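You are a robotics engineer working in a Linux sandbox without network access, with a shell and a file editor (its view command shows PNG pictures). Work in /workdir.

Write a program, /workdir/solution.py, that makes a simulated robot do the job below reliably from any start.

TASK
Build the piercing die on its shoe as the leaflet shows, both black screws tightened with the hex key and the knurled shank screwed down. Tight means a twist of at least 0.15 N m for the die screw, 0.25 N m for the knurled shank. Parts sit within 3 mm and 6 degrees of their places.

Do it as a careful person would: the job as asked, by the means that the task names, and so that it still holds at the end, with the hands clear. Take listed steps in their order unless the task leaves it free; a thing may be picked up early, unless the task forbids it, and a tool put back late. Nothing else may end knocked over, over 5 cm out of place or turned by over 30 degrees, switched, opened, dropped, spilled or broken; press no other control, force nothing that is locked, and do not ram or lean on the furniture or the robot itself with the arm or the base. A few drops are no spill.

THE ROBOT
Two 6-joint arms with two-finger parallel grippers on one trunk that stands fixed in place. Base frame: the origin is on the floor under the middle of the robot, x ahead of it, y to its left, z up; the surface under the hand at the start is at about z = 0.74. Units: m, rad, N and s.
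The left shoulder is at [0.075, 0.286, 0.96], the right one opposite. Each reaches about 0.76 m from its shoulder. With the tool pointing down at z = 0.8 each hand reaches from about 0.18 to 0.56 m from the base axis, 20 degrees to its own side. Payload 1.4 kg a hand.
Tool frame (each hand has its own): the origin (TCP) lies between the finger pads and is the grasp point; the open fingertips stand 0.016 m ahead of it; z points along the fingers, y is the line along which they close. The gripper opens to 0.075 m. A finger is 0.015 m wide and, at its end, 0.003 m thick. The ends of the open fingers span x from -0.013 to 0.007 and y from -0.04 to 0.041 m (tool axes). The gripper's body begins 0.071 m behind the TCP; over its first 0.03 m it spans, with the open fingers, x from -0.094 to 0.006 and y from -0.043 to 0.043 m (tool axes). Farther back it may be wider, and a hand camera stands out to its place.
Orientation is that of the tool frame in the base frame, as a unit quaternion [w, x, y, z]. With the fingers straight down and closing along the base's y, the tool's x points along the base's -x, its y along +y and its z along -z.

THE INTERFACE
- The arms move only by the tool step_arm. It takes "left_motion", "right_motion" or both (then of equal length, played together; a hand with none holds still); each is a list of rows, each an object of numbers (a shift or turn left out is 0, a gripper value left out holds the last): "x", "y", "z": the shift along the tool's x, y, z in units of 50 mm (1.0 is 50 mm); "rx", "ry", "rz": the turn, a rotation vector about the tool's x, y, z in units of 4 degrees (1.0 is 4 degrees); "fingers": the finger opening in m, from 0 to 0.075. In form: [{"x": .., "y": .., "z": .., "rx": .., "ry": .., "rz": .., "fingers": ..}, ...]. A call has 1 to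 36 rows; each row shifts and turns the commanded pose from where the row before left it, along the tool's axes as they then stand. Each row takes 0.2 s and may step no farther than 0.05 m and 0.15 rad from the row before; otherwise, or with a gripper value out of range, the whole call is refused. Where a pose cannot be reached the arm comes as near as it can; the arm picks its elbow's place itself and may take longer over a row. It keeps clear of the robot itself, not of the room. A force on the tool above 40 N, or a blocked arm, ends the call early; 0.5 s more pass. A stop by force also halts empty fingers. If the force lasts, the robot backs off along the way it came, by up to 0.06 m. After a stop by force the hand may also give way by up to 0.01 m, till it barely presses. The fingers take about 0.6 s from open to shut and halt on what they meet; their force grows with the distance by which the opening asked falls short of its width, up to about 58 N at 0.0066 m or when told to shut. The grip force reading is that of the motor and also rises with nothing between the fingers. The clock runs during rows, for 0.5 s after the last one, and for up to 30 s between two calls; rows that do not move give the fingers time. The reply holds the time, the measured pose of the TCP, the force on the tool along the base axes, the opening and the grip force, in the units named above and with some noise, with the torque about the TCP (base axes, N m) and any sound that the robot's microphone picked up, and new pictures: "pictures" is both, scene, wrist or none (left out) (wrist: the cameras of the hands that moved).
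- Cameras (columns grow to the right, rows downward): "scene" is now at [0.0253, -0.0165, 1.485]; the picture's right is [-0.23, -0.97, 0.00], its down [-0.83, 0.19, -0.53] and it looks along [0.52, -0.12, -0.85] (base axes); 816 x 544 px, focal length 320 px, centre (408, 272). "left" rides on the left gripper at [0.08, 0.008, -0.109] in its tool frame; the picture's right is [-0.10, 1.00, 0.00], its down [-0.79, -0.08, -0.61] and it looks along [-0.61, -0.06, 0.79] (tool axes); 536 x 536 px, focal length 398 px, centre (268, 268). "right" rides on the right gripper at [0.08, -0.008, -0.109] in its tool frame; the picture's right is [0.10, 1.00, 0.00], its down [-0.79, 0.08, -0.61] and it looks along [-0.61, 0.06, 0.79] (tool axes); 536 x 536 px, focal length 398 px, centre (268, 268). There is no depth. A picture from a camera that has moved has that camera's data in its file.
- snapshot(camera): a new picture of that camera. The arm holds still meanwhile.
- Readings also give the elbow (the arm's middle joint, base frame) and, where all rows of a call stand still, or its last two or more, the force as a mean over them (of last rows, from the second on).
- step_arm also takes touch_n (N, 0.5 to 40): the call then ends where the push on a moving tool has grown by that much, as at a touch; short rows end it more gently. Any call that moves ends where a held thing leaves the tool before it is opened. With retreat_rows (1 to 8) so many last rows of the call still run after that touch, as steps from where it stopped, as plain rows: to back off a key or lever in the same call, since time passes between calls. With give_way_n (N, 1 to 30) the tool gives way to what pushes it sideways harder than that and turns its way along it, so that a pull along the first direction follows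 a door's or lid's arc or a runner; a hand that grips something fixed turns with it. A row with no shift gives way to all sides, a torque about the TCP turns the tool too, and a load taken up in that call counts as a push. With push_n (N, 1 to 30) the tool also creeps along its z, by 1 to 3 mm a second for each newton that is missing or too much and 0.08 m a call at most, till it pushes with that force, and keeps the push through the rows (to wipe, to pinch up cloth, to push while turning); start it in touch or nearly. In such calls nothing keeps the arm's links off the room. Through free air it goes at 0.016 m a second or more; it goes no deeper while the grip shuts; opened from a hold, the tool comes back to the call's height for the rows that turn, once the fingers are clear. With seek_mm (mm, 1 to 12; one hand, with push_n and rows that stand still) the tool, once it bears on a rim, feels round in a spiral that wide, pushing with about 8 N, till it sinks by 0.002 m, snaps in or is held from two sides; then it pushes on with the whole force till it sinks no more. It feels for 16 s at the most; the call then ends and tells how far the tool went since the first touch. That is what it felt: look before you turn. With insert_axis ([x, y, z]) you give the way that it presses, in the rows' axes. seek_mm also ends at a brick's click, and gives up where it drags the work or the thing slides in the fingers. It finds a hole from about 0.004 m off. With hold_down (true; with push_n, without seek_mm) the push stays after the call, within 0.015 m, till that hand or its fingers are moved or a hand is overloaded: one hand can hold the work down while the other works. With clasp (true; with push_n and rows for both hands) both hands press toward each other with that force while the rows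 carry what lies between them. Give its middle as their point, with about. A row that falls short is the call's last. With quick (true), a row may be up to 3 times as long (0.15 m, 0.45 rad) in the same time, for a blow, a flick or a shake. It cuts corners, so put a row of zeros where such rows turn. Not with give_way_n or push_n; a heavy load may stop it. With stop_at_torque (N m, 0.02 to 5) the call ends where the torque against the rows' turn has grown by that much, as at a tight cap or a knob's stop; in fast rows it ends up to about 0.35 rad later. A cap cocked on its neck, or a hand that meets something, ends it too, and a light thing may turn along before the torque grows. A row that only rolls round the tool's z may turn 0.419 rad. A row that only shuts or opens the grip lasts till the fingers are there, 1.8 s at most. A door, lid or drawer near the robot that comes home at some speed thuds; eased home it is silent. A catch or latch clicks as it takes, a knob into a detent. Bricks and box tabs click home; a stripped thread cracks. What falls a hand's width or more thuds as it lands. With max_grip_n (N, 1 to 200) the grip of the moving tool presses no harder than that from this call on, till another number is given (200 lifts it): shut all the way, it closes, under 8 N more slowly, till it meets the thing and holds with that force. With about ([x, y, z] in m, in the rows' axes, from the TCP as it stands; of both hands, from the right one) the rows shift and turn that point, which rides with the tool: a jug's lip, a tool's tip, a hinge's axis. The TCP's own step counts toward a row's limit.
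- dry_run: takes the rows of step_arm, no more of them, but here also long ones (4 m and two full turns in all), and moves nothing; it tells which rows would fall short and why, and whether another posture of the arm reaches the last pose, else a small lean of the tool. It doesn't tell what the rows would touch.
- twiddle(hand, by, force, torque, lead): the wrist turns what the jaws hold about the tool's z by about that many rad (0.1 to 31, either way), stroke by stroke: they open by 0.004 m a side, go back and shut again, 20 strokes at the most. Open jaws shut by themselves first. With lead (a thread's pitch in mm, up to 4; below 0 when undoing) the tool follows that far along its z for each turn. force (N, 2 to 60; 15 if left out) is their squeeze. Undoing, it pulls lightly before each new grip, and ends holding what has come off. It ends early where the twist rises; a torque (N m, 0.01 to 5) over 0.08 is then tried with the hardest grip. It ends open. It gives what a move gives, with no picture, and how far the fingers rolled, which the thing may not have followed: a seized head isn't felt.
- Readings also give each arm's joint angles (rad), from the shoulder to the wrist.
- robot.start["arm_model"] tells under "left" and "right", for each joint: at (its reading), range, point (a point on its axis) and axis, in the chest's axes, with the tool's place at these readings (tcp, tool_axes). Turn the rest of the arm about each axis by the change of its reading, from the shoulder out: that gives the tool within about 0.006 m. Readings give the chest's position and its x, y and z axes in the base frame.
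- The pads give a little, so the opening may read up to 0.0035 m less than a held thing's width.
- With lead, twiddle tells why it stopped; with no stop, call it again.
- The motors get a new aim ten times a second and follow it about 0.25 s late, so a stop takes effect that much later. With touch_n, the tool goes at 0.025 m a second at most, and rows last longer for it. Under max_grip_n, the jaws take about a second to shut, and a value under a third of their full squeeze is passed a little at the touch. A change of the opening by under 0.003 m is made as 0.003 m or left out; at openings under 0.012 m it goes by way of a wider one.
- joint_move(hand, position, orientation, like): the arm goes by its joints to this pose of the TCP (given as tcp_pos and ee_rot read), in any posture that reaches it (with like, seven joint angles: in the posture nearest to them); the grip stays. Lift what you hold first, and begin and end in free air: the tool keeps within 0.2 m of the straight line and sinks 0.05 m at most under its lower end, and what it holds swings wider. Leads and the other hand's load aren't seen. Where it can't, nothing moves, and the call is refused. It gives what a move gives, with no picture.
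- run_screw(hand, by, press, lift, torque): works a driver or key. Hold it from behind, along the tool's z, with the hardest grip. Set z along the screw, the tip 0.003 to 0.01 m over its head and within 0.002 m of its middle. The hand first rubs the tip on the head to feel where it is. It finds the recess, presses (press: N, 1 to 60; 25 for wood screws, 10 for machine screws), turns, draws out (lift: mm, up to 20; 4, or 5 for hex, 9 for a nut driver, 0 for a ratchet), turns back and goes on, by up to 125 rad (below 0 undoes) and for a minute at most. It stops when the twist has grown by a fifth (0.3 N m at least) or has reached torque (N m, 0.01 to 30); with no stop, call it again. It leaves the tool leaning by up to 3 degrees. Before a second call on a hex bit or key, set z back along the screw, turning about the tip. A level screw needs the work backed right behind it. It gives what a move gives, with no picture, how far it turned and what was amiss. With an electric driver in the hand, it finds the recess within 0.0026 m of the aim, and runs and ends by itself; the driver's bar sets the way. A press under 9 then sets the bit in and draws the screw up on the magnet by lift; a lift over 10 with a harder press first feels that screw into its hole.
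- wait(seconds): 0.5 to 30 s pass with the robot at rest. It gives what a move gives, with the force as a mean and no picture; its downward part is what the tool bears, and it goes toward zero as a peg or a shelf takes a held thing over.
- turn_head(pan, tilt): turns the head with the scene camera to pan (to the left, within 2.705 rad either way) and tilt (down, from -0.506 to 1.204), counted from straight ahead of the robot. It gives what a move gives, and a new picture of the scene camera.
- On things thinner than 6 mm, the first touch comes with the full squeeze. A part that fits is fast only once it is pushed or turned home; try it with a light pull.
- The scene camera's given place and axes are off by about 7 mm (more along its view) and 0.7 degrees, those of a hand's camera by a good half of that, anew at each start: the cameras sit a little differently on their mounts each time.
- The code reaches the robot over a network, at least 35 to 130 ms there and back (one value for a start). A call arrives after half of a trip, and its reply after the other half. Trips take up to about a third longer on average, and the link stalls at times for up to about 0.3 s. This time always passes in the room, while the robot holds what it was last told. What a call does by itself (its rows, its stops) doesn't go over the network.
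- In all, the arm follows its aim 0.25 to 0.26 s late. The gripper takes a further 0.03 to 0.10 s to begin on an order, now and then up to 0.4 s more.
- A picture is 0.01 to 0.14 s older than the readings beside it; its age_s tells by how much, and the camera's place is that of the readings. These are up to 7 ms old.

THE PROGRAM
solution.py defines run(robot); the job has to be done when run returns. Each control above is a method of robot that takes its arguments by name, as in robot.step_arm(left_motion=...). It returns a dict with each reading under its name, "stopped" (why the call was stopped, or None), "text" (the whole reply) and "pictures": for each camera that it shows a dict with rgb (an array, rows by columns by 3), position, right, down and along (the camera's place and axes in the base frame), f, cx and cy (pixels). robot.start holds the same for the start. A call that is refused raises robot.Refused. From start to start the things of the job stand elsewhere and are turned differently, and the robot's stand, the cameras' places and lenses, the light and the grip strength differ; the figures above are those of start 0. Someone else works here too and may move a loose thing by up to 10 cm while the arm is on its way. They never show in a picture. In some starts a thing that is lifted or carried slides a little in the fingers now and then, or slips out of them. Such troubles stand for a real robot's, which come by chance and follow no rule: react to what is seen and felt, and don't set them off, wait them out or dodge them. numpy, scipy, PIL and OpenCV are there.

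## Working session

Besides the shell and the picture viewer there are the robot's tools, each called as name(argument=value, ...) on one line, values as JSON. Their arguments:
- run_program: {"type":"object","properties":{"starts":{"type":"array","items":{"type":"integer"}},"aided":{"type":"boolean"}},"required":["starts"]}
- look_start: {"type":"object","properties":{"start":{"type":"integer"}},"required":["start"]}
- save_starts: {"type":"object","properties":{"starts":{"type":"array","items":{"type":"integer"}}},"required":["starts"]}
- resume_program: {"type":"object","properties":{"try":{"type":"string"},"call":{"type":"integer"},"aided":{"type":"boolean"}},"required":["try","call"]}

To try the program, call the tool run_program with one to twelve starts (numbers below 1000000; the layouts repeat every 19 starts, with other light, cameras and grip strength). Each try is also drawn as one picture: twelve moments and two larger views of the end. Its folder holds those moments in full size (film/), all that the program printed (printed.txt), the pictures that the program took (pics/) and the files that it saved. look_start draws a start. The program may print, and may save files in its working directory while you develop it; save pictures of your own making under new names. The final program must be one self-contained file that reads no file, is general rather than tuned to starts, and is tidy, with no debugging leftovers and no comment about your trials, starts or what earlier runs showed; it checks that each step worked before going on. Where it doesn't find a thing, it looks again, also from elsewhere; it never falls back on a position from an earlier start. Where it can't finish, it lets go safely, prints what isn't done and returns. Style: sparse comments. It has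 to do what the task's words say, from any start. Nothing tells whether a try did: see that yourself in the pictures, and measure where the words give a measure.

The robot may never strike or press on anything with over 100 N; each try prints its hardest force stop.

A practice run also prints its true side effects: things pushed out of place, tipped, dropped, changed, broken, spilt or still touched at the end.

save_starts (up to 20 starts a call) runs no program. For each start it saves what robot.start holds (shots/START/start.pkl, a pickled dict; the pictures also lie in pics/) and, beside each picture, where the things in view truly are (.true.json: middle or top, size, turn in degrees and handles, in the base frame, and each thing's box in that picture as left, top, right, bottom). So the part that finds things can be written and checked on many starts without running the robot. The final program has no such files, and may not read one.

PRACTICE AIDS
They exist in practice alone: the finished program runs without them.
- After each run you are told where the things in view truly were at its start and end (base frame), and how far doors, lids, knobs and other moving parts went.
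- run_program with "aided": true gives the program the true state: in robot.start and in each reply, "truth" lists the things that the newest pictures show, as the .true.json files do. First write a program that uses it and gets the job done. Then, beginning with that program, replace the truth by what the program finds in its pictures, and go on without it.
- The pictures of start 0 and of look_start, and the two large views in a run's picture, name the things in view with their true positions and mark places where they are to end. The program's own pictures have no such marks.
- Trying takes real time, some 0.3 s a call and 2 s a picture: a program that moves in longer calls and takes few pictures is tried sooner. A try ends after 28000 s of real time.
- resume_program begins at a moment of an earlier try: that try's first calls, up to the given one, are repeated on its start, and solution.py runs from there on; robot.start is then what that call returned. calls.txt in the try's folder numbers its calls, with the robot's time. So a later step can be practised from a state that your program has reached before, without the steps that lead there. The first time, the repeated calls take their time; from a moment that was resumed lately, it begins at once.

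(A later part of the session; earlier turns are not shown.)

```bash
cd /workdir && ls && wc -l src/*.py && df -h . | tail -1
```

```text
dev
pics
runs
shots
solution.py
src
start0
v
   123 src/m0_geom.py
   161 src/m1_arm.py
    69 src/m2_view.py
   215 src/m3_things.py
   177 src/m4_edges.py
    97 src/m4b_calib.py
    75 src/m4c_scene.py
   241 src/m4d_parts.py
   238 src/m5_body.py
   192 src/m6_survey.py
   261 src/m7_plan.py
   372 src/m8_hands.py
   172 src/m8b_screw.py
   187 src/m9_build.py
    10 src/m9_main.py
  2590 total
/dev/vda        252G   39G   43G  48% /
```

```bash
cd /workdir && cat src/m4d_parts.py
```

```text
# ---------------------------------------------------------------- recognising parts

# Tones relative to the wood, as mixtures of (weight, mean, spread). Each colour has two looks: where it
# mirrors the room and where it mirrors the bench.
BACKGROUND = [(0.8, (0, 0, 0), (0.08, 0.05, 0.025)), (0.2, (-0.2, 0, 0), (0.2, 0.08, 0.04))]
LOOKS = {
    'steel': ([(1, (0.1, -0.55, -0.05), (0.4, 0.25, 0.07))], [(1, (-0.2, 0.0, 0), (0.17, 0.1, 0.04))]),
    'polished': ([(1, (0.1, -0.55, -0.05), (0.4, 0.25, 0.07))],
                 [(0.4, (-0.2, 0, 0), (0.17, 0.1, 0.04)), (0.6, (0.05, -0.35, 0), (0.17, 0.13, 0.04))]),
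    'black': ([(1, (-0.9, -0.6, -0.05), (0.45, 0.2, 0.08))], [(1, (-1.3, -0.3, 0), (0.4, 0.25, 0.08))]),
    'brass': ([(1, (-0.3, 0.7, 0.3), (0.45, 0.35, 0.14))], [(1, (-0.7, 1.1, 0.35), (0.3, 0.4, 0.15))]),
    'bronze': ([(1, (-0.3, 0.6, 0.02), (0.45, 0.35, 0.11))], [(1, (-0.8, 1.2, 0.08), (0.3, 0.45, 0.18))]),
    'blue': ([(1, (-0.4, -1.7, 0), (0.6, 0.4, 0.15))], [(1, (-0.9, -1.6, 0), (0.6, 0.4, 0.15))]),
    'grey': ([(1, (-0.1, -0.65, -0.03), (0.35, 0.13, 0.05))], [(1, (-0.7, -0.2, 0), (0.3, 0.2, 0.05))]),
    'bright': ([(1, (0.4, -0.6, -0.03), (0.3, 0.13, 0.05))], [(1, (-0.3, -0.1, 0), (0.25, 0.15, 0.05))]),
    'hole': ([(1, (-1, 0, 0), (0.7, 0.5, 0.15))],) * 2,
    'cream': ([(1, (0.4, -0.4, 0), (0.2, 0.1, 0.05))], [(1, (0, -0.3, 0), (0.25, 0.15, 0.05))]),
    'red': ([(1, (-0.5, 0.9, -0.7), (0.35, 0.4, 0.2))],) * 2,
}
TONE_LOW, TONE_STEP, TONE_BINS = np.array([-2.8, -3.0, -1.3]), np.array([0.08, 0.05, 0.03]), (52, 110, 75)


def tone_index(tones):
    bins = np.clip((tones - TONE_LOW) / TONE_STEP + 0.5, 0, np.subtract(TONE_BINS, 1)).astype(np.int32)
    return (bins[..., 0] * TONE_BINS[1] + bins[..., 1]) * TONE_BINS[2] + bins[..., 2]


def likelihood_table(mixture, floor):
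    table = np.full(TONE_BINS, floor)
    for weight, mean, spread in mixture:
        a, b, c = (np.exp(-0.5 * ((low + step * np.arange(n) - m) / s) ** 2) / s / 2.507
                   for low, step, n, m, s in zip(TONE_LOW, TONE_STEP, TONE_BINS, mean, spread))
        table += weight * a[:, None, None] * b[:, None] * c
    return np.log(table).ravel().astype(np.float32)


EMPTY = likelihood_table(BACKGROUND, 0.03)
TABLES = np.array([likelihood_table(look, 0.02) for colour in COLOURS for look in LOOKS[colour]])
USUAL = np.array([np.exp(t) @ np.clip(t - EMPTY, -4, 4) / np.exp(t).sum() for t in TABLES]).clip(0.1)


class Evidence:
    """For each pixel of a view: how much likelier it shows a part's colour than the bare top behind it."""

    def __init__(self, view, bench, things):
        self.view = view
        tones = log_tones(view.image)
        labels = np.zeros(view.free.shape, np.uint8)
        x, y = np.meshgrid(*(np.arange(n, dtype=np.float32) for n in labels.shape[::-1]))
        ground = view.on_plane(np.dstack([x, y]), 0)[..., :2]
        reach = np.hypot(ground[..., 0] - 60, abs(ground[..., 1]) - 300)
        sides = bench[[1, 3]] - bench[0]
        margins = (0.5 - abs((ground - bench[0]) @ np.linalg.inv(sides) - 0.5)) * norm(sides, axis=1)
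        labels[(margins.min(-1) > 20) & (reach < 790)] = 1
        self.tops = {1: None}
        for number, thing in enumerate(sorted(things, key=lambda t: t.top or t.pose[2, 3] + t.shape.height), 2):
            for solid in thing.shape.solids:
                self.paint(labels, apply(thing.pose, solid.vertices), 0, 14 if thing.kind == 'trunk' else 3)
            if thing.top:
                slab = thing.shape.solids[0]
                self.paint(labels, apply(thing.pose, slab.section(slab.half[2], 4)), number, 0)
                for x, y, z, radius in thing.shape.holes:
                    self.paint(labels, apply(thing.pose, ring(x, y, z, radius + 1)[0]), 0, 2)
                self.tops[number] = thing
        labels *= view.free
        small, few = tones[2::4, 2::4], labels[2::4, 2::4]
        if (few == 1).sum() > 1500 or view.arm.wood is None:
            tone = wood_tone(small[few == 1])
            view.arm.wood = view.arm.wood if tone is None else tone
        wood = self.local_tone(small, few == 1, view.arm.wood if view.arm.wood is not None else (4.8, 0.6, 0.05))
        behind = wood.copy()
        for number in np.unique(few[few > 1]):
            there = labels == number
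            behind[there] = self.local_tone(small, few == number, np.median(small[few == number], 0))[there]
        self.index = tone_index(tones - wood)
        self.empty = EMPTY[tone_index(tones - behind)].astype(np.float16)
        self.labels, self.valid = labels, labels > 0

    def local_tone(self, small, chosen, usual):
        change = small - usual
        weight = (chosen & (abs(change) < (0.6, 0.25, 0.1)).all(-1)).astype(np.float32)
        mean = cv2.GaussianBlur(change * weight[..., None], (0, 0), 7) / (cv2.GaussianBlur(weight, (0, 0), 7)[..., None] + 0.02)
        return cv2.resize((mean + usual).astype(np.float32), self.view.free.shape[::-1])

    def paint(self, image, points, value, border):
        local = apply(inverse(self.view.pose), points)
        ahead, behind = local[local[:, 2] >= 20], local[local[:, 2] < 20]
        if len(ahead):
            cut = [a + (b - a) * (a[2] - 20) / (a[2] - b[2]) for a in ahead for b in behind]
            hull = cv2.convexHull(np.round(self.view.pixels(np.vstack([ahead, *cut]))).astype(np.int32))
            cv2.fillConvexPoly(image, hull, value)
            if border:
                cv2.polylines(image, [hull], True, value, 2 * border)

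    def odds(self, looks, rows, columns):
        return np.clip(TABLES[looks, self.index[rows, columns]] - self.empty[rows, columns], -4, 4) * self.valid[rows, columns]

    def over(self, support, look):
        """An image of the log odds where a support is behind, and of that mask."""
        mask = self.valid & np.isin(self.labels, [n for n, top in self.tops.items() if top is support])
        return np.dstack([self.odds(look, slice(None), slice(None)) * mask, mask]).astype(np.float32)

    def at(self, points, looks):
        """Log odds at points of the world, and whether they tell anything."""
        columns, rows = np.moveaxis(np.clip(self.view.project(points) + 0.5, 0, len(self.valid) - 1).astype(int), -1, 0)
        return self.odds(looks, rows, columns), self.valid[rows, columns]


def visible_surface(eye, thing, obstacles):
    """Points of a thing that face the eye, with their projected areas and looks."""
    points = apply(thing.pose, thing.shape.points)
    normals, to_eye = thing.shape.normals @ thing.pose[:3, :3].T, unit(eye - points)
    area = (normals * to_eye).sum(1)
    mirrored = 2 * area * normals[:, 2] / (normals ** 2).sum(1) - to_eye[:, 2]
    seen = area > 0
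    seen[seen] = ~obstacles.hidden(points[seen], eye)
    return points[seen], area[seen], 2 * thing.shape.colours[seen] + (mirrored[seen] < -0.1)


class Guess:
    """A thing at a pose, weighed against the evidence of some views."""

    def __init__(self, kind, pose, evidence, others, most=5):
        self.thing, self.others = Thing(kind, pose), others
        middle = self.thing.middle
        probes = apply(pose, self.thing.shape.points[::9])
        ranked = [(e.at(probes, 0)[1].mean() ** 2 / norm(e.view.pose[:3, 3] - middle), e) for e in evidence]
        self.evidence = [e for worth, e in sorted(ranked, key=lambda r: -r[0])[:most] if worth > 0]
        self.weigh()

    def weigh(self, moves=np.eye(4)[None], most=400):
        """Makes the best of some moves in the world."""
        obstacles = Obstacles([self.thing, *self.others])
        total, usual, cover = np.zeros((3, len(moves)))
        for e in self.evidence:
            points, area, looks = visible_surface(e.view.pose[:3, 3], self.thing, obstacles)
            stride = len(points) // most + 1
            points, area, looks = points[::stride], area[::stride] * stride, looks[::stride]
            odds, valid = e.at(points @ moves[:, :3, :3].transpose(0, 2, 1) + moves[:, None, :3, 3], looks)
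            total += odds @ area
            usual += valid @ (area * USUAL[looks])
            cover += valid @ (area * USUAL[looks]) / max(area @ USUAL[looks], 1)
        best = total.argmax()
        self.thing.pose = moves[best] @ self.thing.pose
        self.cover = cover[best]
        self.score, self.quality = total[best] / (cover[best] + 0.3), total[best] / (usual[best] + 30)
        return self

    def search(self, span, turn):
        """Slides and turns it on its support, from coarse to fine."""
        shape = self.thing.shape
        upright = shape.round and abs(self.thing.pose[2, 2]) > 0.99
        step, swivel = max(span / 4, 0.5), min(turn / 2, rad(20 if shape.round else 12))
        while step > 0.4:
            offsets = np.arange(-span, span + 0.01, step)
            yaws = [0] if upright or not turn else np.arange(-turn, turn + 1e-6, swivel)
            middle = self.thing.middle
            turns = np.array([about(middle, yaw) for yaw in yaws])
            moves = np.repeat(turns, len(offsets) ** 2, 0)
            moves[:, :2, 3] += np.tile(list(product(offsets, offsets)), (len(turns), 1))
            self.weigh(moves, max(40, 15000 // len(moves)))
            span, step, turn, swivel = step, step / 2, turn and swivel, swivel / 2
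        return self.weigh()

    def or_reversed(self):
        """The better of this guess and, for a lying part, the one with the ends swapped."""
        thing = self.thing
        if abs(thing.pose[2, 2]) > 0.9 or thing.kind in REVERSIBLE:
            return self
        pose = about(thing.middle, np.pi) @ thing.pose
        rival = Guess(thing.kind, pose, self.evidence, self.others, 8).search(thing.shape.height / 4, rad(20))
        return max(self, rival, key=lambda guess: guess.score)


def peaks(evidence, support, look, z, box, blur):
    """Places at height z inside a box (x0, y0, x1, y1) where the views agree on a look."""
    size = (int((box[2] - box[0]) / 2), int((box[3] - box[1]) / 2))
    total = np.zeros((*size[::-1], 2), np.float32)
    for e in evidence:
        T, view = inverse(e.view.pose) @ shift(box[0], box[1], z), e.view
        camera = np.array([[view.f, 0, view.centre[0]], [0, view.f, view.centre[1]], [0, 0, 1]])
        total += cv2.warpPerspective(e.over(support, look), camera @ T[:3, [0, 1, 3]] * (2, 2, 1), size,
                                     flags=cv2.INTER_LINEAR | cv2.WARP_INVERSE_MAP)
    mean = cv2.GaussianBlur(total[..., 0] / (total[..., 1] + 1.2), (0, 0), blur / 2)
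    reach = int(blur) * 2 + 5
    rows, columns = np.nonzero((mean == cv2.dilate(mean, np.ones((reach, reach)))) & (mean > 0.2))
    order = np.argsort(-mean[rows, columns])[:3 if support else 7]
    return np.c_[columns[order], rows[order]] * 2 + box[:2]


def guesses(kind, evidence, things, box, supports):
    """Likely poses of a kind of part: on a support (None is the bench), or in a hole of the rack."""
    shape, found = SHAPES[kind], []
    obstacles = Obstacles(things)
    for tilt, support in product(RESTS[kind], supports):
        thing = Thing(kind, shift(z=support.top if support else 0) @ resting(kind, tilt))
        points, area, looks = visible_surface(1000 * UP, thing, Obstacles([thing]))
        look = np.bincount(looks, area * USUAL[looks]).argmax()
        anchor = np.average(points[looks == look], 0, area[looks == look])
        blur = np.sqrt(area[looks == look].sum()) / 3.5
        for x, y in peaks(evidence, support, look, anchor[2], box, blur):
            span = 5 + blur / 2 + norm(anchor[:2])
            guess = Guess(kind, shift(x, y) @ thing.pose, evidence, things, 4)
            guess = guess.search(span, np.pi if shape.round else np.pi / 2).or_reversed()
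            borne = not support or Obstacles([support]).distance(np.r_[guess.thing.middle[:2], support.top][None])[0] < 3
            if borne and obstacles.distance(apply(guess.thing.pose, shape.skin)).min() > -4:
                found.append(guess)
    foot = shape.solids[0]
    for rack in (t for t in things if t.kind == ('stand' if kind == 'key' else 'rack') and foot.round):
        for x, y, z, radius in rack.shape.holes:
            pose = rack.pose @ shift(x, y, max(6, z - 2 * foot.half[2]))
            if foot.half[0] < radius and (pose[:2, 3] > box[:2]).all() and (pose[:2, 3] < box[2:]).all():
                guess = Guess(kind, pose, evidence, things, 4)
                if guess.quality > 0:
                    found.append(guess.search(max(radius - foot.half[0], 2), np.pi / 2))
    return [g for g in found if g.quality > 0.15]


def recognise(wanted, evidence, things, box, supports=(None,)):
    """The best explanation of the evidence by the wanted numbers of parts. Uses the evidence up."""
    left, found = dict(wanted), []
    for group in (('key', 'plate', 'block', 'shank', 'spring', 'bush', 'button'), ('pillar', 'punch', 'screw', 'pin')):
        known = things + [g.thing for g in found]
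        candidates = [Guess(kind, g.thing.pose, evidence, known, 8) for kind in group if left.get(kind)
                      for g in guesses(kind, evidence, known, box, supports)]
        while candidates := [g for g in candidates if left[g.thing.kind] and g.quality > 0.3 and g.cover > 0.6]:
            best = max(candidates, key=lambda g: g.score * g.quality * min(g.cover, 3))
            note('  part', best.thing.kind, best.thing.middle, round(np.degrees(np.arccos(best.thing.pose[2, 2]))), best.quality, round(best.score), best.cover)  #dbg
            found.append(best)
            left[best.thing.kind] -= 1
            floor = apply(best.thing.pose, best.thing.shape.vertices)[:, 2].min()
            for e, solid in product(evidence, best.thing.shape.solids):
                corners = apply(best.thing.pose, solid.vertices)
                shadow = np.c_[corners[:, :2], np.full(len(corners), floor)]
                e.paint(e.valid.view(np.uint8), np.vstack([corners, shadow]), 0, 3)
            taken = Obstacles([best.thing])
            candidates = [g.weigh() if norm(g.thing.middle - best.thing.middle) < 150 else g for g in candidates
                          if taken.distance(apply(g.thing.pose, g.thing.shape.skin)).min() > -1.5 and g is not best]
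    return found
```

```bash
cd /workdir && cat src/m6_survey.py src/m9_build.py src/m9_main.py
```

```text
# ---------------------------------------------------------------- getting to know the bench

class Surveyor(Body):
    """Finds the things on the bench and keeps track of them."""

    @property
    def key(self):
        return next((t for t in self.things if t.kind == 'key'), None)

    def find_fixtures(self):
        for arm in self.arms:
            self.park(arm)
        for pan in (0, -0.35, 0.35, -0.7, 0.7):
            scene = View(self.take(self.robot.turn_head(pan=pan, tilt=1.0))['pictures']['scene'])
            found = [Overview(scene).find(kind) for kind in ('shoe', 'rack', 'key', 'leaflet')]
            if all(found):
                self.scene = scene
                self.shoe, self.rack, _, self.leaflet = found
                self.things += found
                return
        raise Trouble('the shoe, the rack, the key and the leaflet were not all found')

    def calibrate(self):
        fixtures = [self.shoe, self.rack]
        self.calibration = calibration = Calibration(self.arms, fixtures)
        obstacles = Obstacles(self.things)
        self.views = []
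        for arm in self.arms:
            cloud, choices = self.cloud(arm, 75), []
            for thing in fixtures * 2000:
                T = self.aim(arm, apply(thing.pose, UP * 25), *self.random.uniform((230, -100, -30, -30), (520, 100, 45, 30)))
                if T[0, 3] > 200 and arm.margin(T) > 0.1 and self.gap(cloud, T, obstacles, 60) > 25:
                    choices.append((T, thing, arm.joints_for(T), inverse(T @ arm.eye) @ thing.pose))
                    if len(choices) > 100:
                        break
            note(arm.name, 'choices', len(choices))  #dbg
            views, good = [], 0
            while choices and good < 9 and len(views) < 14:
                T, thing, _, _ = choices.pop(np.argmax([calibration.gain(arm, *c[1:], good) for c in choices]))
                if not self.visit(arm, T):
                    continue
                views.append(self.look(arm))
                LOG.append(('cal', arm.name, thing.kind, views[-1].rgb, arm.q, arm.slack, arm.width))  #dbg
                if calibration.add(views[-1], thing, self.others(thing)) is not None:
                    calibration.solve()
                    good += 1
            if len(views) > 3 and (tips := find_fingertips(views)) is not None:
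                calibration.tips.append((views[0], tips))
            self.views += views
            self.park(arm)
        calibration.solve(3)
        for arm in self.arms: e = arm.error; note(arm.name, np.degrees(e[:11]), e[11:14], np.degrees(e[14:16]), e[17:20], np.degrees(e[20:]))  #dbg
        note('resid', np.median(abs(np.array(calibration.residuals)), 0), [np.r_[t.pose[:2, 3], yaw_of(t.pose) * 57.3] for t in fixtures])  #dbg

    def map_bench(self):
        """Sets the scene picture right by the calibrated shoe and rack, and finds the rest of the fixed things."""
        overview = Overview(self.scene)
        seen, true = [], []
        for thing in (self.shoe, self.rack):
            pose = overview.find(thing.kind).pose
            pose = Fit([self.scene], thing, pose, sliding(thing, pose, 4, 0.04), (), (3, 2, 2)).pose
            corners = thing.shape.solids[0].section(thing.shape.solids[0].half[2])
            seen.append(self.scene.project(apply(pose, corners)))
            true.append(apply(thing.pose, corners))
        seen, true, first = np.vstack(seen), np.vstack(true), self.scene.pose
        spread = np.r_[[15] * 3, [0.03] * 3]

        def misses(x):
            self.scene.pose = first @ twist(x * spread)
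            return np.r_[(self.scene.project(true) - seen).ravel() / 1.5, x]

        misses(least_squares(misses, np.zeros(6)).x)
        overview = Overview(self.scene)
        self.bench = overview.bench().astype(float)
        self.bench[self.bench[:, 0] > self.bench[:, 0].mean(), 0] -= 45  # posts stand on its back edge
        for thing in (self.key, self.leaflet):
            thing.pose = (overview.find(thing.kind) or thing).pose
        self.key.pose = flat(*self.key.pose[:2, 3], yaw_of(self.shoe.pose), 6)
        self.stand = Thing('stand', shift(z=-6) @ self.key.pose)
        self.things.append(self.stand)

    def on_bench(self, points, inset):
        outline = self.bench.astype(np.float32)
        return np.array([cv2.pointPolygonTest(outline, (float(p[0]), float(p[1])), True) > inset for p in points])

    def sweep(self, points, times=1.5, arms=None):
        """Takes pictures till each point has been seen some times, from near and from different sides."""
        obstacles = Obstacles(self.others())
        choices, worth, rays = [], [], []
        for arm in arms or self.arms:
            cloud = self.cloud(arm, 75)
            for point in points[self.random.integers(len(points), size=min(500, 150 + 5 * len(points)))]:
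                T = self.aim(arm, point, *self.random.uniform((200, -80, -25, -15), (440, 80, 35, 15)))
                if arm.margin(T) > 0.05 and self.gap(cloud, T, obstacles) > 15:
                    camera = T @ arm.eye
                    local = apply(inverse(camera), points)
                    u, v = (local[:, :2] / np.maximum(local[:, 2:], 1) * 398).T
                    clear = (abs(u) < 235) & (v > -235) & ((v < -75) | (abs(u) < 70) & (v < 100))
                    clear &= ~obstacles.hidden(points, camera[:3, 3])
                    choices.append((arm, T))
                    rays.append(unit(camera[:3, 3] - points))
                    worth.append(clear * np.clip(4 * rays[-1][:, 2] - 1.6, 0, 1)
                                 * np.interp(norm(local, axis=1), (200, 380, 520), (1, 0.8, 0)))
        worth, rays = np.array(worth), np.array(rays)
        need, chosen = np.full(len(points), float(times)), []
        while choices and len(chosen) < 36:
            gains = (worth * np.minimum(need, 1)).sum(1)
            best = gains.argmax()
            if gains[best] < 0.1 + len(points) / 160:
                break
            chosen.append(choices[best])
            need = np.maximum(need - worth[best], 0)
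            worth = worth * np.where(((rays * rays[best]).sum(2) > 0.94) & (worth[best] > 0.3), 0.15, 1)
            worth[best] = 0
        views = []
        for arm, T in sorted(chosen, key=lambda c: (c[0].side, c[0].solve(c[1])[0])):
            if self.visit(arm, T):
                views.append(self.look(arm))
                LOG.append(('pic', arm.name, 'sweep', views[-1].rgb, arm.q, arm.slack, arm.width))  #dbg
        note('sweep', len(points), len(views), (need > 0.5).sum(), (need >= times).sum())  #dbg
        return views

    def locate_key(self):
        around = apply(self.stand.pose, [(x, y, z) for x, z in ((-35, 126), (35, 126), (-40, 20), (40, 20)) for y in (-20, 20)])
        views = self.sweep(around, 2.5)
        others = self.others(self.key, self.stand)
        evidence = [Evidence(view, self.bench, others) for view in views]
        for thing, span in ((self.key, 32), (self.stand, 16)):
            guess = Guess(thing.kind, thing.pose, evidence, others).search(span, rad(8))
            pose = guess.thing.pose
            fit = Fit(views, thing, pose, sliding(thing, pose, 3, 0.05, 1), others)
            note(thing.kind, guess.quality, guess.cover, fit.share, pose[:3, 3] - thing.pose[:3, 3], fit.pose[:3, 3], yaw_of(fit.pose) * 57.3)  #dbg
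            self.stand.pose = flat(*fit.pose[:2, 3], yaw_of(self.shoe.pose))
            thing.pose = fit.pose
            others.append(thing)
        self.home = Seat(self.key.pose, [self.stand], 25)
        for view in views: shot(self, view, 'key', self.key, self.stand, half=200)  #dbg
        return views

    def locate_leaflet(self, views):
        face = LEAN @ shift(z=148.5) @ rot_y(-np.pi / 2)
        card = Thing('card', self.leaflet.pose @ shift(-5) @ face)
        fit = Fit(views, card, card.pose, sliding(card, card.pose, 6, 0.03, 1), self.others(self.leaflet), (10, 6, 4, 2, 2))
        note('leaflet', fit.share, fit.count, fit.moved)  #dbg
        self.leaflet.pose = (fit.pose if fit.share > 0.3 else card.pose) @ inverse(face)

    def fixed(self):
        return [t for t in self.things if t.firm or t.kind == 'key']

    def take_stock(self):
        views = self.locate_key() + self.sweep(self.bench_points())
        for view in self.views:
            view.update()
        self.locate_leaflet(self.views + views)
        self.identify(self.views + views, np.r_[self.bench.min(0), self.bench.max(0)], (None,))
        for _ in range(2):
            if self.missing():
                self.search(self.shoe.middle, np.inf, 0)
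        self.headroom = 0.0

    def missing(self):
        return Counter(PARTS) - Counter(t.kind for t in self.things)

    def identify(self, views, box, supports):
        evidence = [Evidence(view, self.bench, self.things) for view in views]
        self.things += [g.thing for g in recognise(self.missing(), evidence, self.things, box, supports)]

    def search(self, centre, radius, doubt):
        """Looks around a point for the missing parts, and for those that were thought to lie within doubt of it."""
        self.things = [t for t in self.things if t in self.fixed() or norm((t.middle - centre)[:2]) >= doubt]
        supports = [t for t in self.things if t.top and norm((t.middle - centre)[:2]) < radius + 100]
        points = np.vstack([self.bench_points(), *(apply(t.pose, t.shape.skin[-16:] * (0.7, 0.7, 0)) + UP * 35 for t in supports)])
        headroom, self.headroom = self.headroom, max(self.headroom, 75)
        views = self.sweep(points[norm((points - centre)[:, :2], axis=1) < radius + 30], 2.2)
        self.headroom = headroom
        box = np.r_[np.maximum(self.bench.min(0), centre[:2] - radius - 60), np.minimum(self.bench.max(0), centre[:2] + radius + 60)]
        self.identify(views, box, (None, *supports))

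    def find_again(self, thing):
        self.things.remove(thing)
        for radius, doubt in ((130, 130), (300, 130), (np.inf, 0), (np.inf, np.inf)):
            self.search(thing.middle, radius, doubt)
            if not self.missing():
                return

    def bench_points(self):
        """Places on the bench within reach and in front of the leaflet."""
        grid = np.mgrid[150:1000:30, -1100:1100:30, 15:16].reshape(3, -1).T.astype(float)
        reach = np.min([norm(grid[:, :2] - arm.base[:2], axis=1) for arm in self.arms], 0)
        return grid[self.on_bench(grid, 15) & (reach < 700) & (Obstacles(self.things).distance(grid) > 3)]


# ---------------------------------------------------------------- the job

# The leaflet's steps: part, its places on the shoe, height of its foot there, height of the mouth that it meets,
# how early it may be let go, and the parts by which it is aimed.
STEPS = (('pin', PINS, 5, 25, (0, 3, 6), ('shoe',)),
         ('block', ((0, 0),), 25, 40, (0, 3), ('shoe', 'pin')),
         ('button', PUNCHES, 25, 41, (0, 3, 6), ('block',)),
         ('screw', SCREWS, 24.5, 41, (0, 3, 6), ('block', 'button')),
         ('pillar', PILLARS, 5.5, 25, (0,), ('shoe', 'block')),
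         ('spring', PILLARS, 25, 116, (0, 8, 16), ('pillar',)),
         ('plate', ((0, 0),), 75, 116, (0,), ('shoe', 'pillar')),
         ('bush', PILLARS, 75, 116, (0, 3, 6), ('pillar',)),
         ('punch', PUNCHES, 56, 93, (0, 4, 8), ('plate',)),
         ('shank', ((0, 0),), 92.5, 103, (0,), ('plate', 'punch')))


class Builder(Screwer):
    """Works through the leaflet."""

    def __init__(self, robot):
        super().__init__(robot)
        self.jobs = [('find the parts', 'prepare', ())]
        for step in STEPS:
            self.jobs += [(f'fit a {step[0]}', 'fit', (step, place)) for place in step[1]]
            if step[0] == 'screw':
                self.jobs += [('tighten the screws', 'tighten_screws', ()), ('put the key back', 'stow_key', ())]
        self.jobs += [('screw the shank down', 'tighten_shank', ()), ('leave the key in its stand', 'stow_key', ())]
        self.tight, self.origin = [], None

    def parts(self, kind, firm):
        return [t for t in self.things if t.kind == kind and t.firm == firm]

    def seat(self, step, place):
        kind, _, foot, mouth, _, hosts = step
        pose = self.shoe.pose @ shift(*place, foot)
        if kind in ('punch', 'shank'):
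            plate = self.parts('plate', True)[0].pose
            pose = flat(*plate[:2, 3], yaw_of(plate)) @ shift(*place, foot)
        hosts = [t for t in self.things if t.firm and t.kind in hosts]
        if kind in ('spring', 'bush'):
            hosts = [min(hosts, key=lambda t: norm((t.middle - pose[:3, 3])[:2]))]
        return Seat(pose, hosts, mouth)

    def put_back(self):
        """Returns a held part to where it was taken, or else to a free place."""
        if self.held and not self.origin.skew:
            with suppress(Trouble):
                self.set_down(self.origin)
        if self.held:
            self.lay_down(self.origin.part)

    def attempt(self, action, *arguments):
        """Tries an action; after a mishap the hands are emptied and what was lost is looked for."""
        try:
            try:
                action(*arguments)
                return True
            except Trouble:
                note('TROUBLE', sys.exc_info()[1])  #dbg
                self.put_back()
        except Lost as lost:
            note('LOST', lost)  #dbg
            self.find_again(lost.thing)
        return False

    def carry(self, thing, source, target):
        note(thing.kind, 'plan', source.arm.name, source.cost, target.cost, 'tilt', round(np.degrees(np.arctan2(source.hold.pose[0, 2], -source.hold.pose[2, 2]))), source.hold.pose[:3, 3], 'drop', target.drop, thing.middle, 'to', target.seat.pose[:3, 3])  #dbg
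        self.origin = source
        self.pick(thing, source)
        self.set_down(target)

    def put_aside(self, thing, keep_out=()):
        """Moves a part to a place from which it is easily fitted. Returns whether there was a way."""
        if thing is self.key:
            site = Site(self, thing, self.home)
        else:
            _, places, foot, mouth, drops, _ = next(step for step in STEPS if step[0] == thing.kind)
            fixed = [t for t in self.things if t.firm and t.kind != thing.kind]
            site = Site(self, thing, Seat(self.shoe.pose @ shift(*places[0], foot), (), mouth), drops, fixed)
        _, source, target = self.route(thing, site, False, keep_out)
        if source:
            self.attempt(self.carry, thing, source, target)
        return bool(source)

    def make_room(self, thing):
        """Puts aside what keeps the hands from a part. Returns whether there was such a thing to move."""
        blocker, keep_out = self.in_the_way(thing)
        if blocker: note('make room', thing.kind, blocker.kind)  #dbg
        return bool(blocker) and self.put_aside(blocker, keep_out)

    def bring(self, kind, seat, drops):
        """Brings a loose part of a kind to a seat, and returns it."""
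        for _ in range(10):
            if not self.parts(kind, False):
                self.search(self.shoe.middle, np.inf, 0)
            others = [t for t in self.things if t.firm or not (t.seat and t.seat.hosts == seat.hosts and t.kind == kind)]
            site = Site(self, Thing(kind, seat.pose), seat, drops, others)
            ways = [(*self.route(thing, site), thing) for thing in self.parts(kind, False)]
            if not ways:
                raise Trouble(f'no {kind} is to be seen')
            _, source, target, thing = min(ways, key=lambda way: (way[3] in others, way[0]))
            if (not source or source.cost > 6) and self.make_room(thing):
                continue
            if not source:
                raise Trouble(f'no {kind} is within reach')
            if not self.attempt(self.carry, thing, source, target):
                for hold in holds(kind):
                    hold.cost += 1.5 * (hold.width == source.hold.width and norm((hold.pose - source.hold.pose)[:3, :3]) < 0.3)
            elif target.seat is seat:
                return thing
        raise Trouble(f'the {kind} could not be brought to its place')

    def fit(self, step, place):
        self.bring(step[0], self.seat(step, place), step[4]).firm = True

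    def use_key(self):
        screws = [screw for screw in self.parts('screw', True) if screw not in self.tight]
        stance, strokes = self.key_plan(screws)
        self.pick(self.key, stance)
        self.origin = self.way_back(stance)
        for screw, stroke in zip(screws, strokes):
            save(self)  #dbg
            self.tighten(screw, stroke)
            self.tight.append(screw)
        save(self)  #dbg
        self.set_down(self.origin)

    def tighten_screws(self):
        for _ in range(8):
            self.stow_key()
            self.attempt(self.use_key)
            if len(self.tight) == 2:
                return
        raise Trouble('the screws do not get tight')

    def stow_key(self):
        def stowed():
            return self.key and self.stand in self.seat_of(self.key).hosts

        if stowed():
            self.attempt(self.check_key, min(self.arms, key=lambda arm: norm(arm.base - self.key.middle)))
        if not stowed():
            self.bring('key', self.home, (0,))

    def tighten_shank(self):
        step, place = STEPS[-1], (0, 0)
        for _ in range(3):
            if not self.parts('shank', True):
                self.fit(step, place)
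            seat = self.seat(step, place)
            seat.pose = shift(z=-5.2) @ seat.pose
            if self.attempt(self.screw_down, self.parts('shank', True)[0], seat):
                return
        raise Trouble('the shank does not get tight')

    def fetch_early(self):
        """Brings forward the parts that the die would cut off."""
        for step in STEPS[5:]:
            for thing in self.parts(step[0], False):
                if thing in self.things and self.cut_off(thing):
                    self.make_room(thing)
                    if thing in self.things:
                        self.put_aside(thing)

    def prepare(self):
        self.find_fixtures()
        gather(self, self.reply)  #dbg
        self.calibrate()
        self.map_bench()
        self.take_stock()
        finish(self); save(self)  #dbg
        self.fetch_early()

    def build(self):
        while self.jobs:
            if self.calls: save(self, self.jobs[0][0])  #dbg
            _, method, arguments = self.jobs[0]
            getattr(self, method)(*arguments)
            self.jobs.pop(0)

    def withdraw(self):
        """Lays down what a hand still holds, and takes both hands away."""
        self.put_back()
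        for arm in sorted(self.arms, key=lambda arm: -arm.pose[2, 3]):
            self.park(arm)


def run(robot):
    builder = Builder(robot)
    for stage in (builder.build, builder.withdraw):
        try:
            stage()
        except (Trouble, Lost, robot.Refused) as trouble:
            print(f'Stopped: {trouble}.')
    print('Not done: ' + '; '.join(job[0] for job in builder.jobs) + '.' if builder.jobs else 'The die is built.')
```

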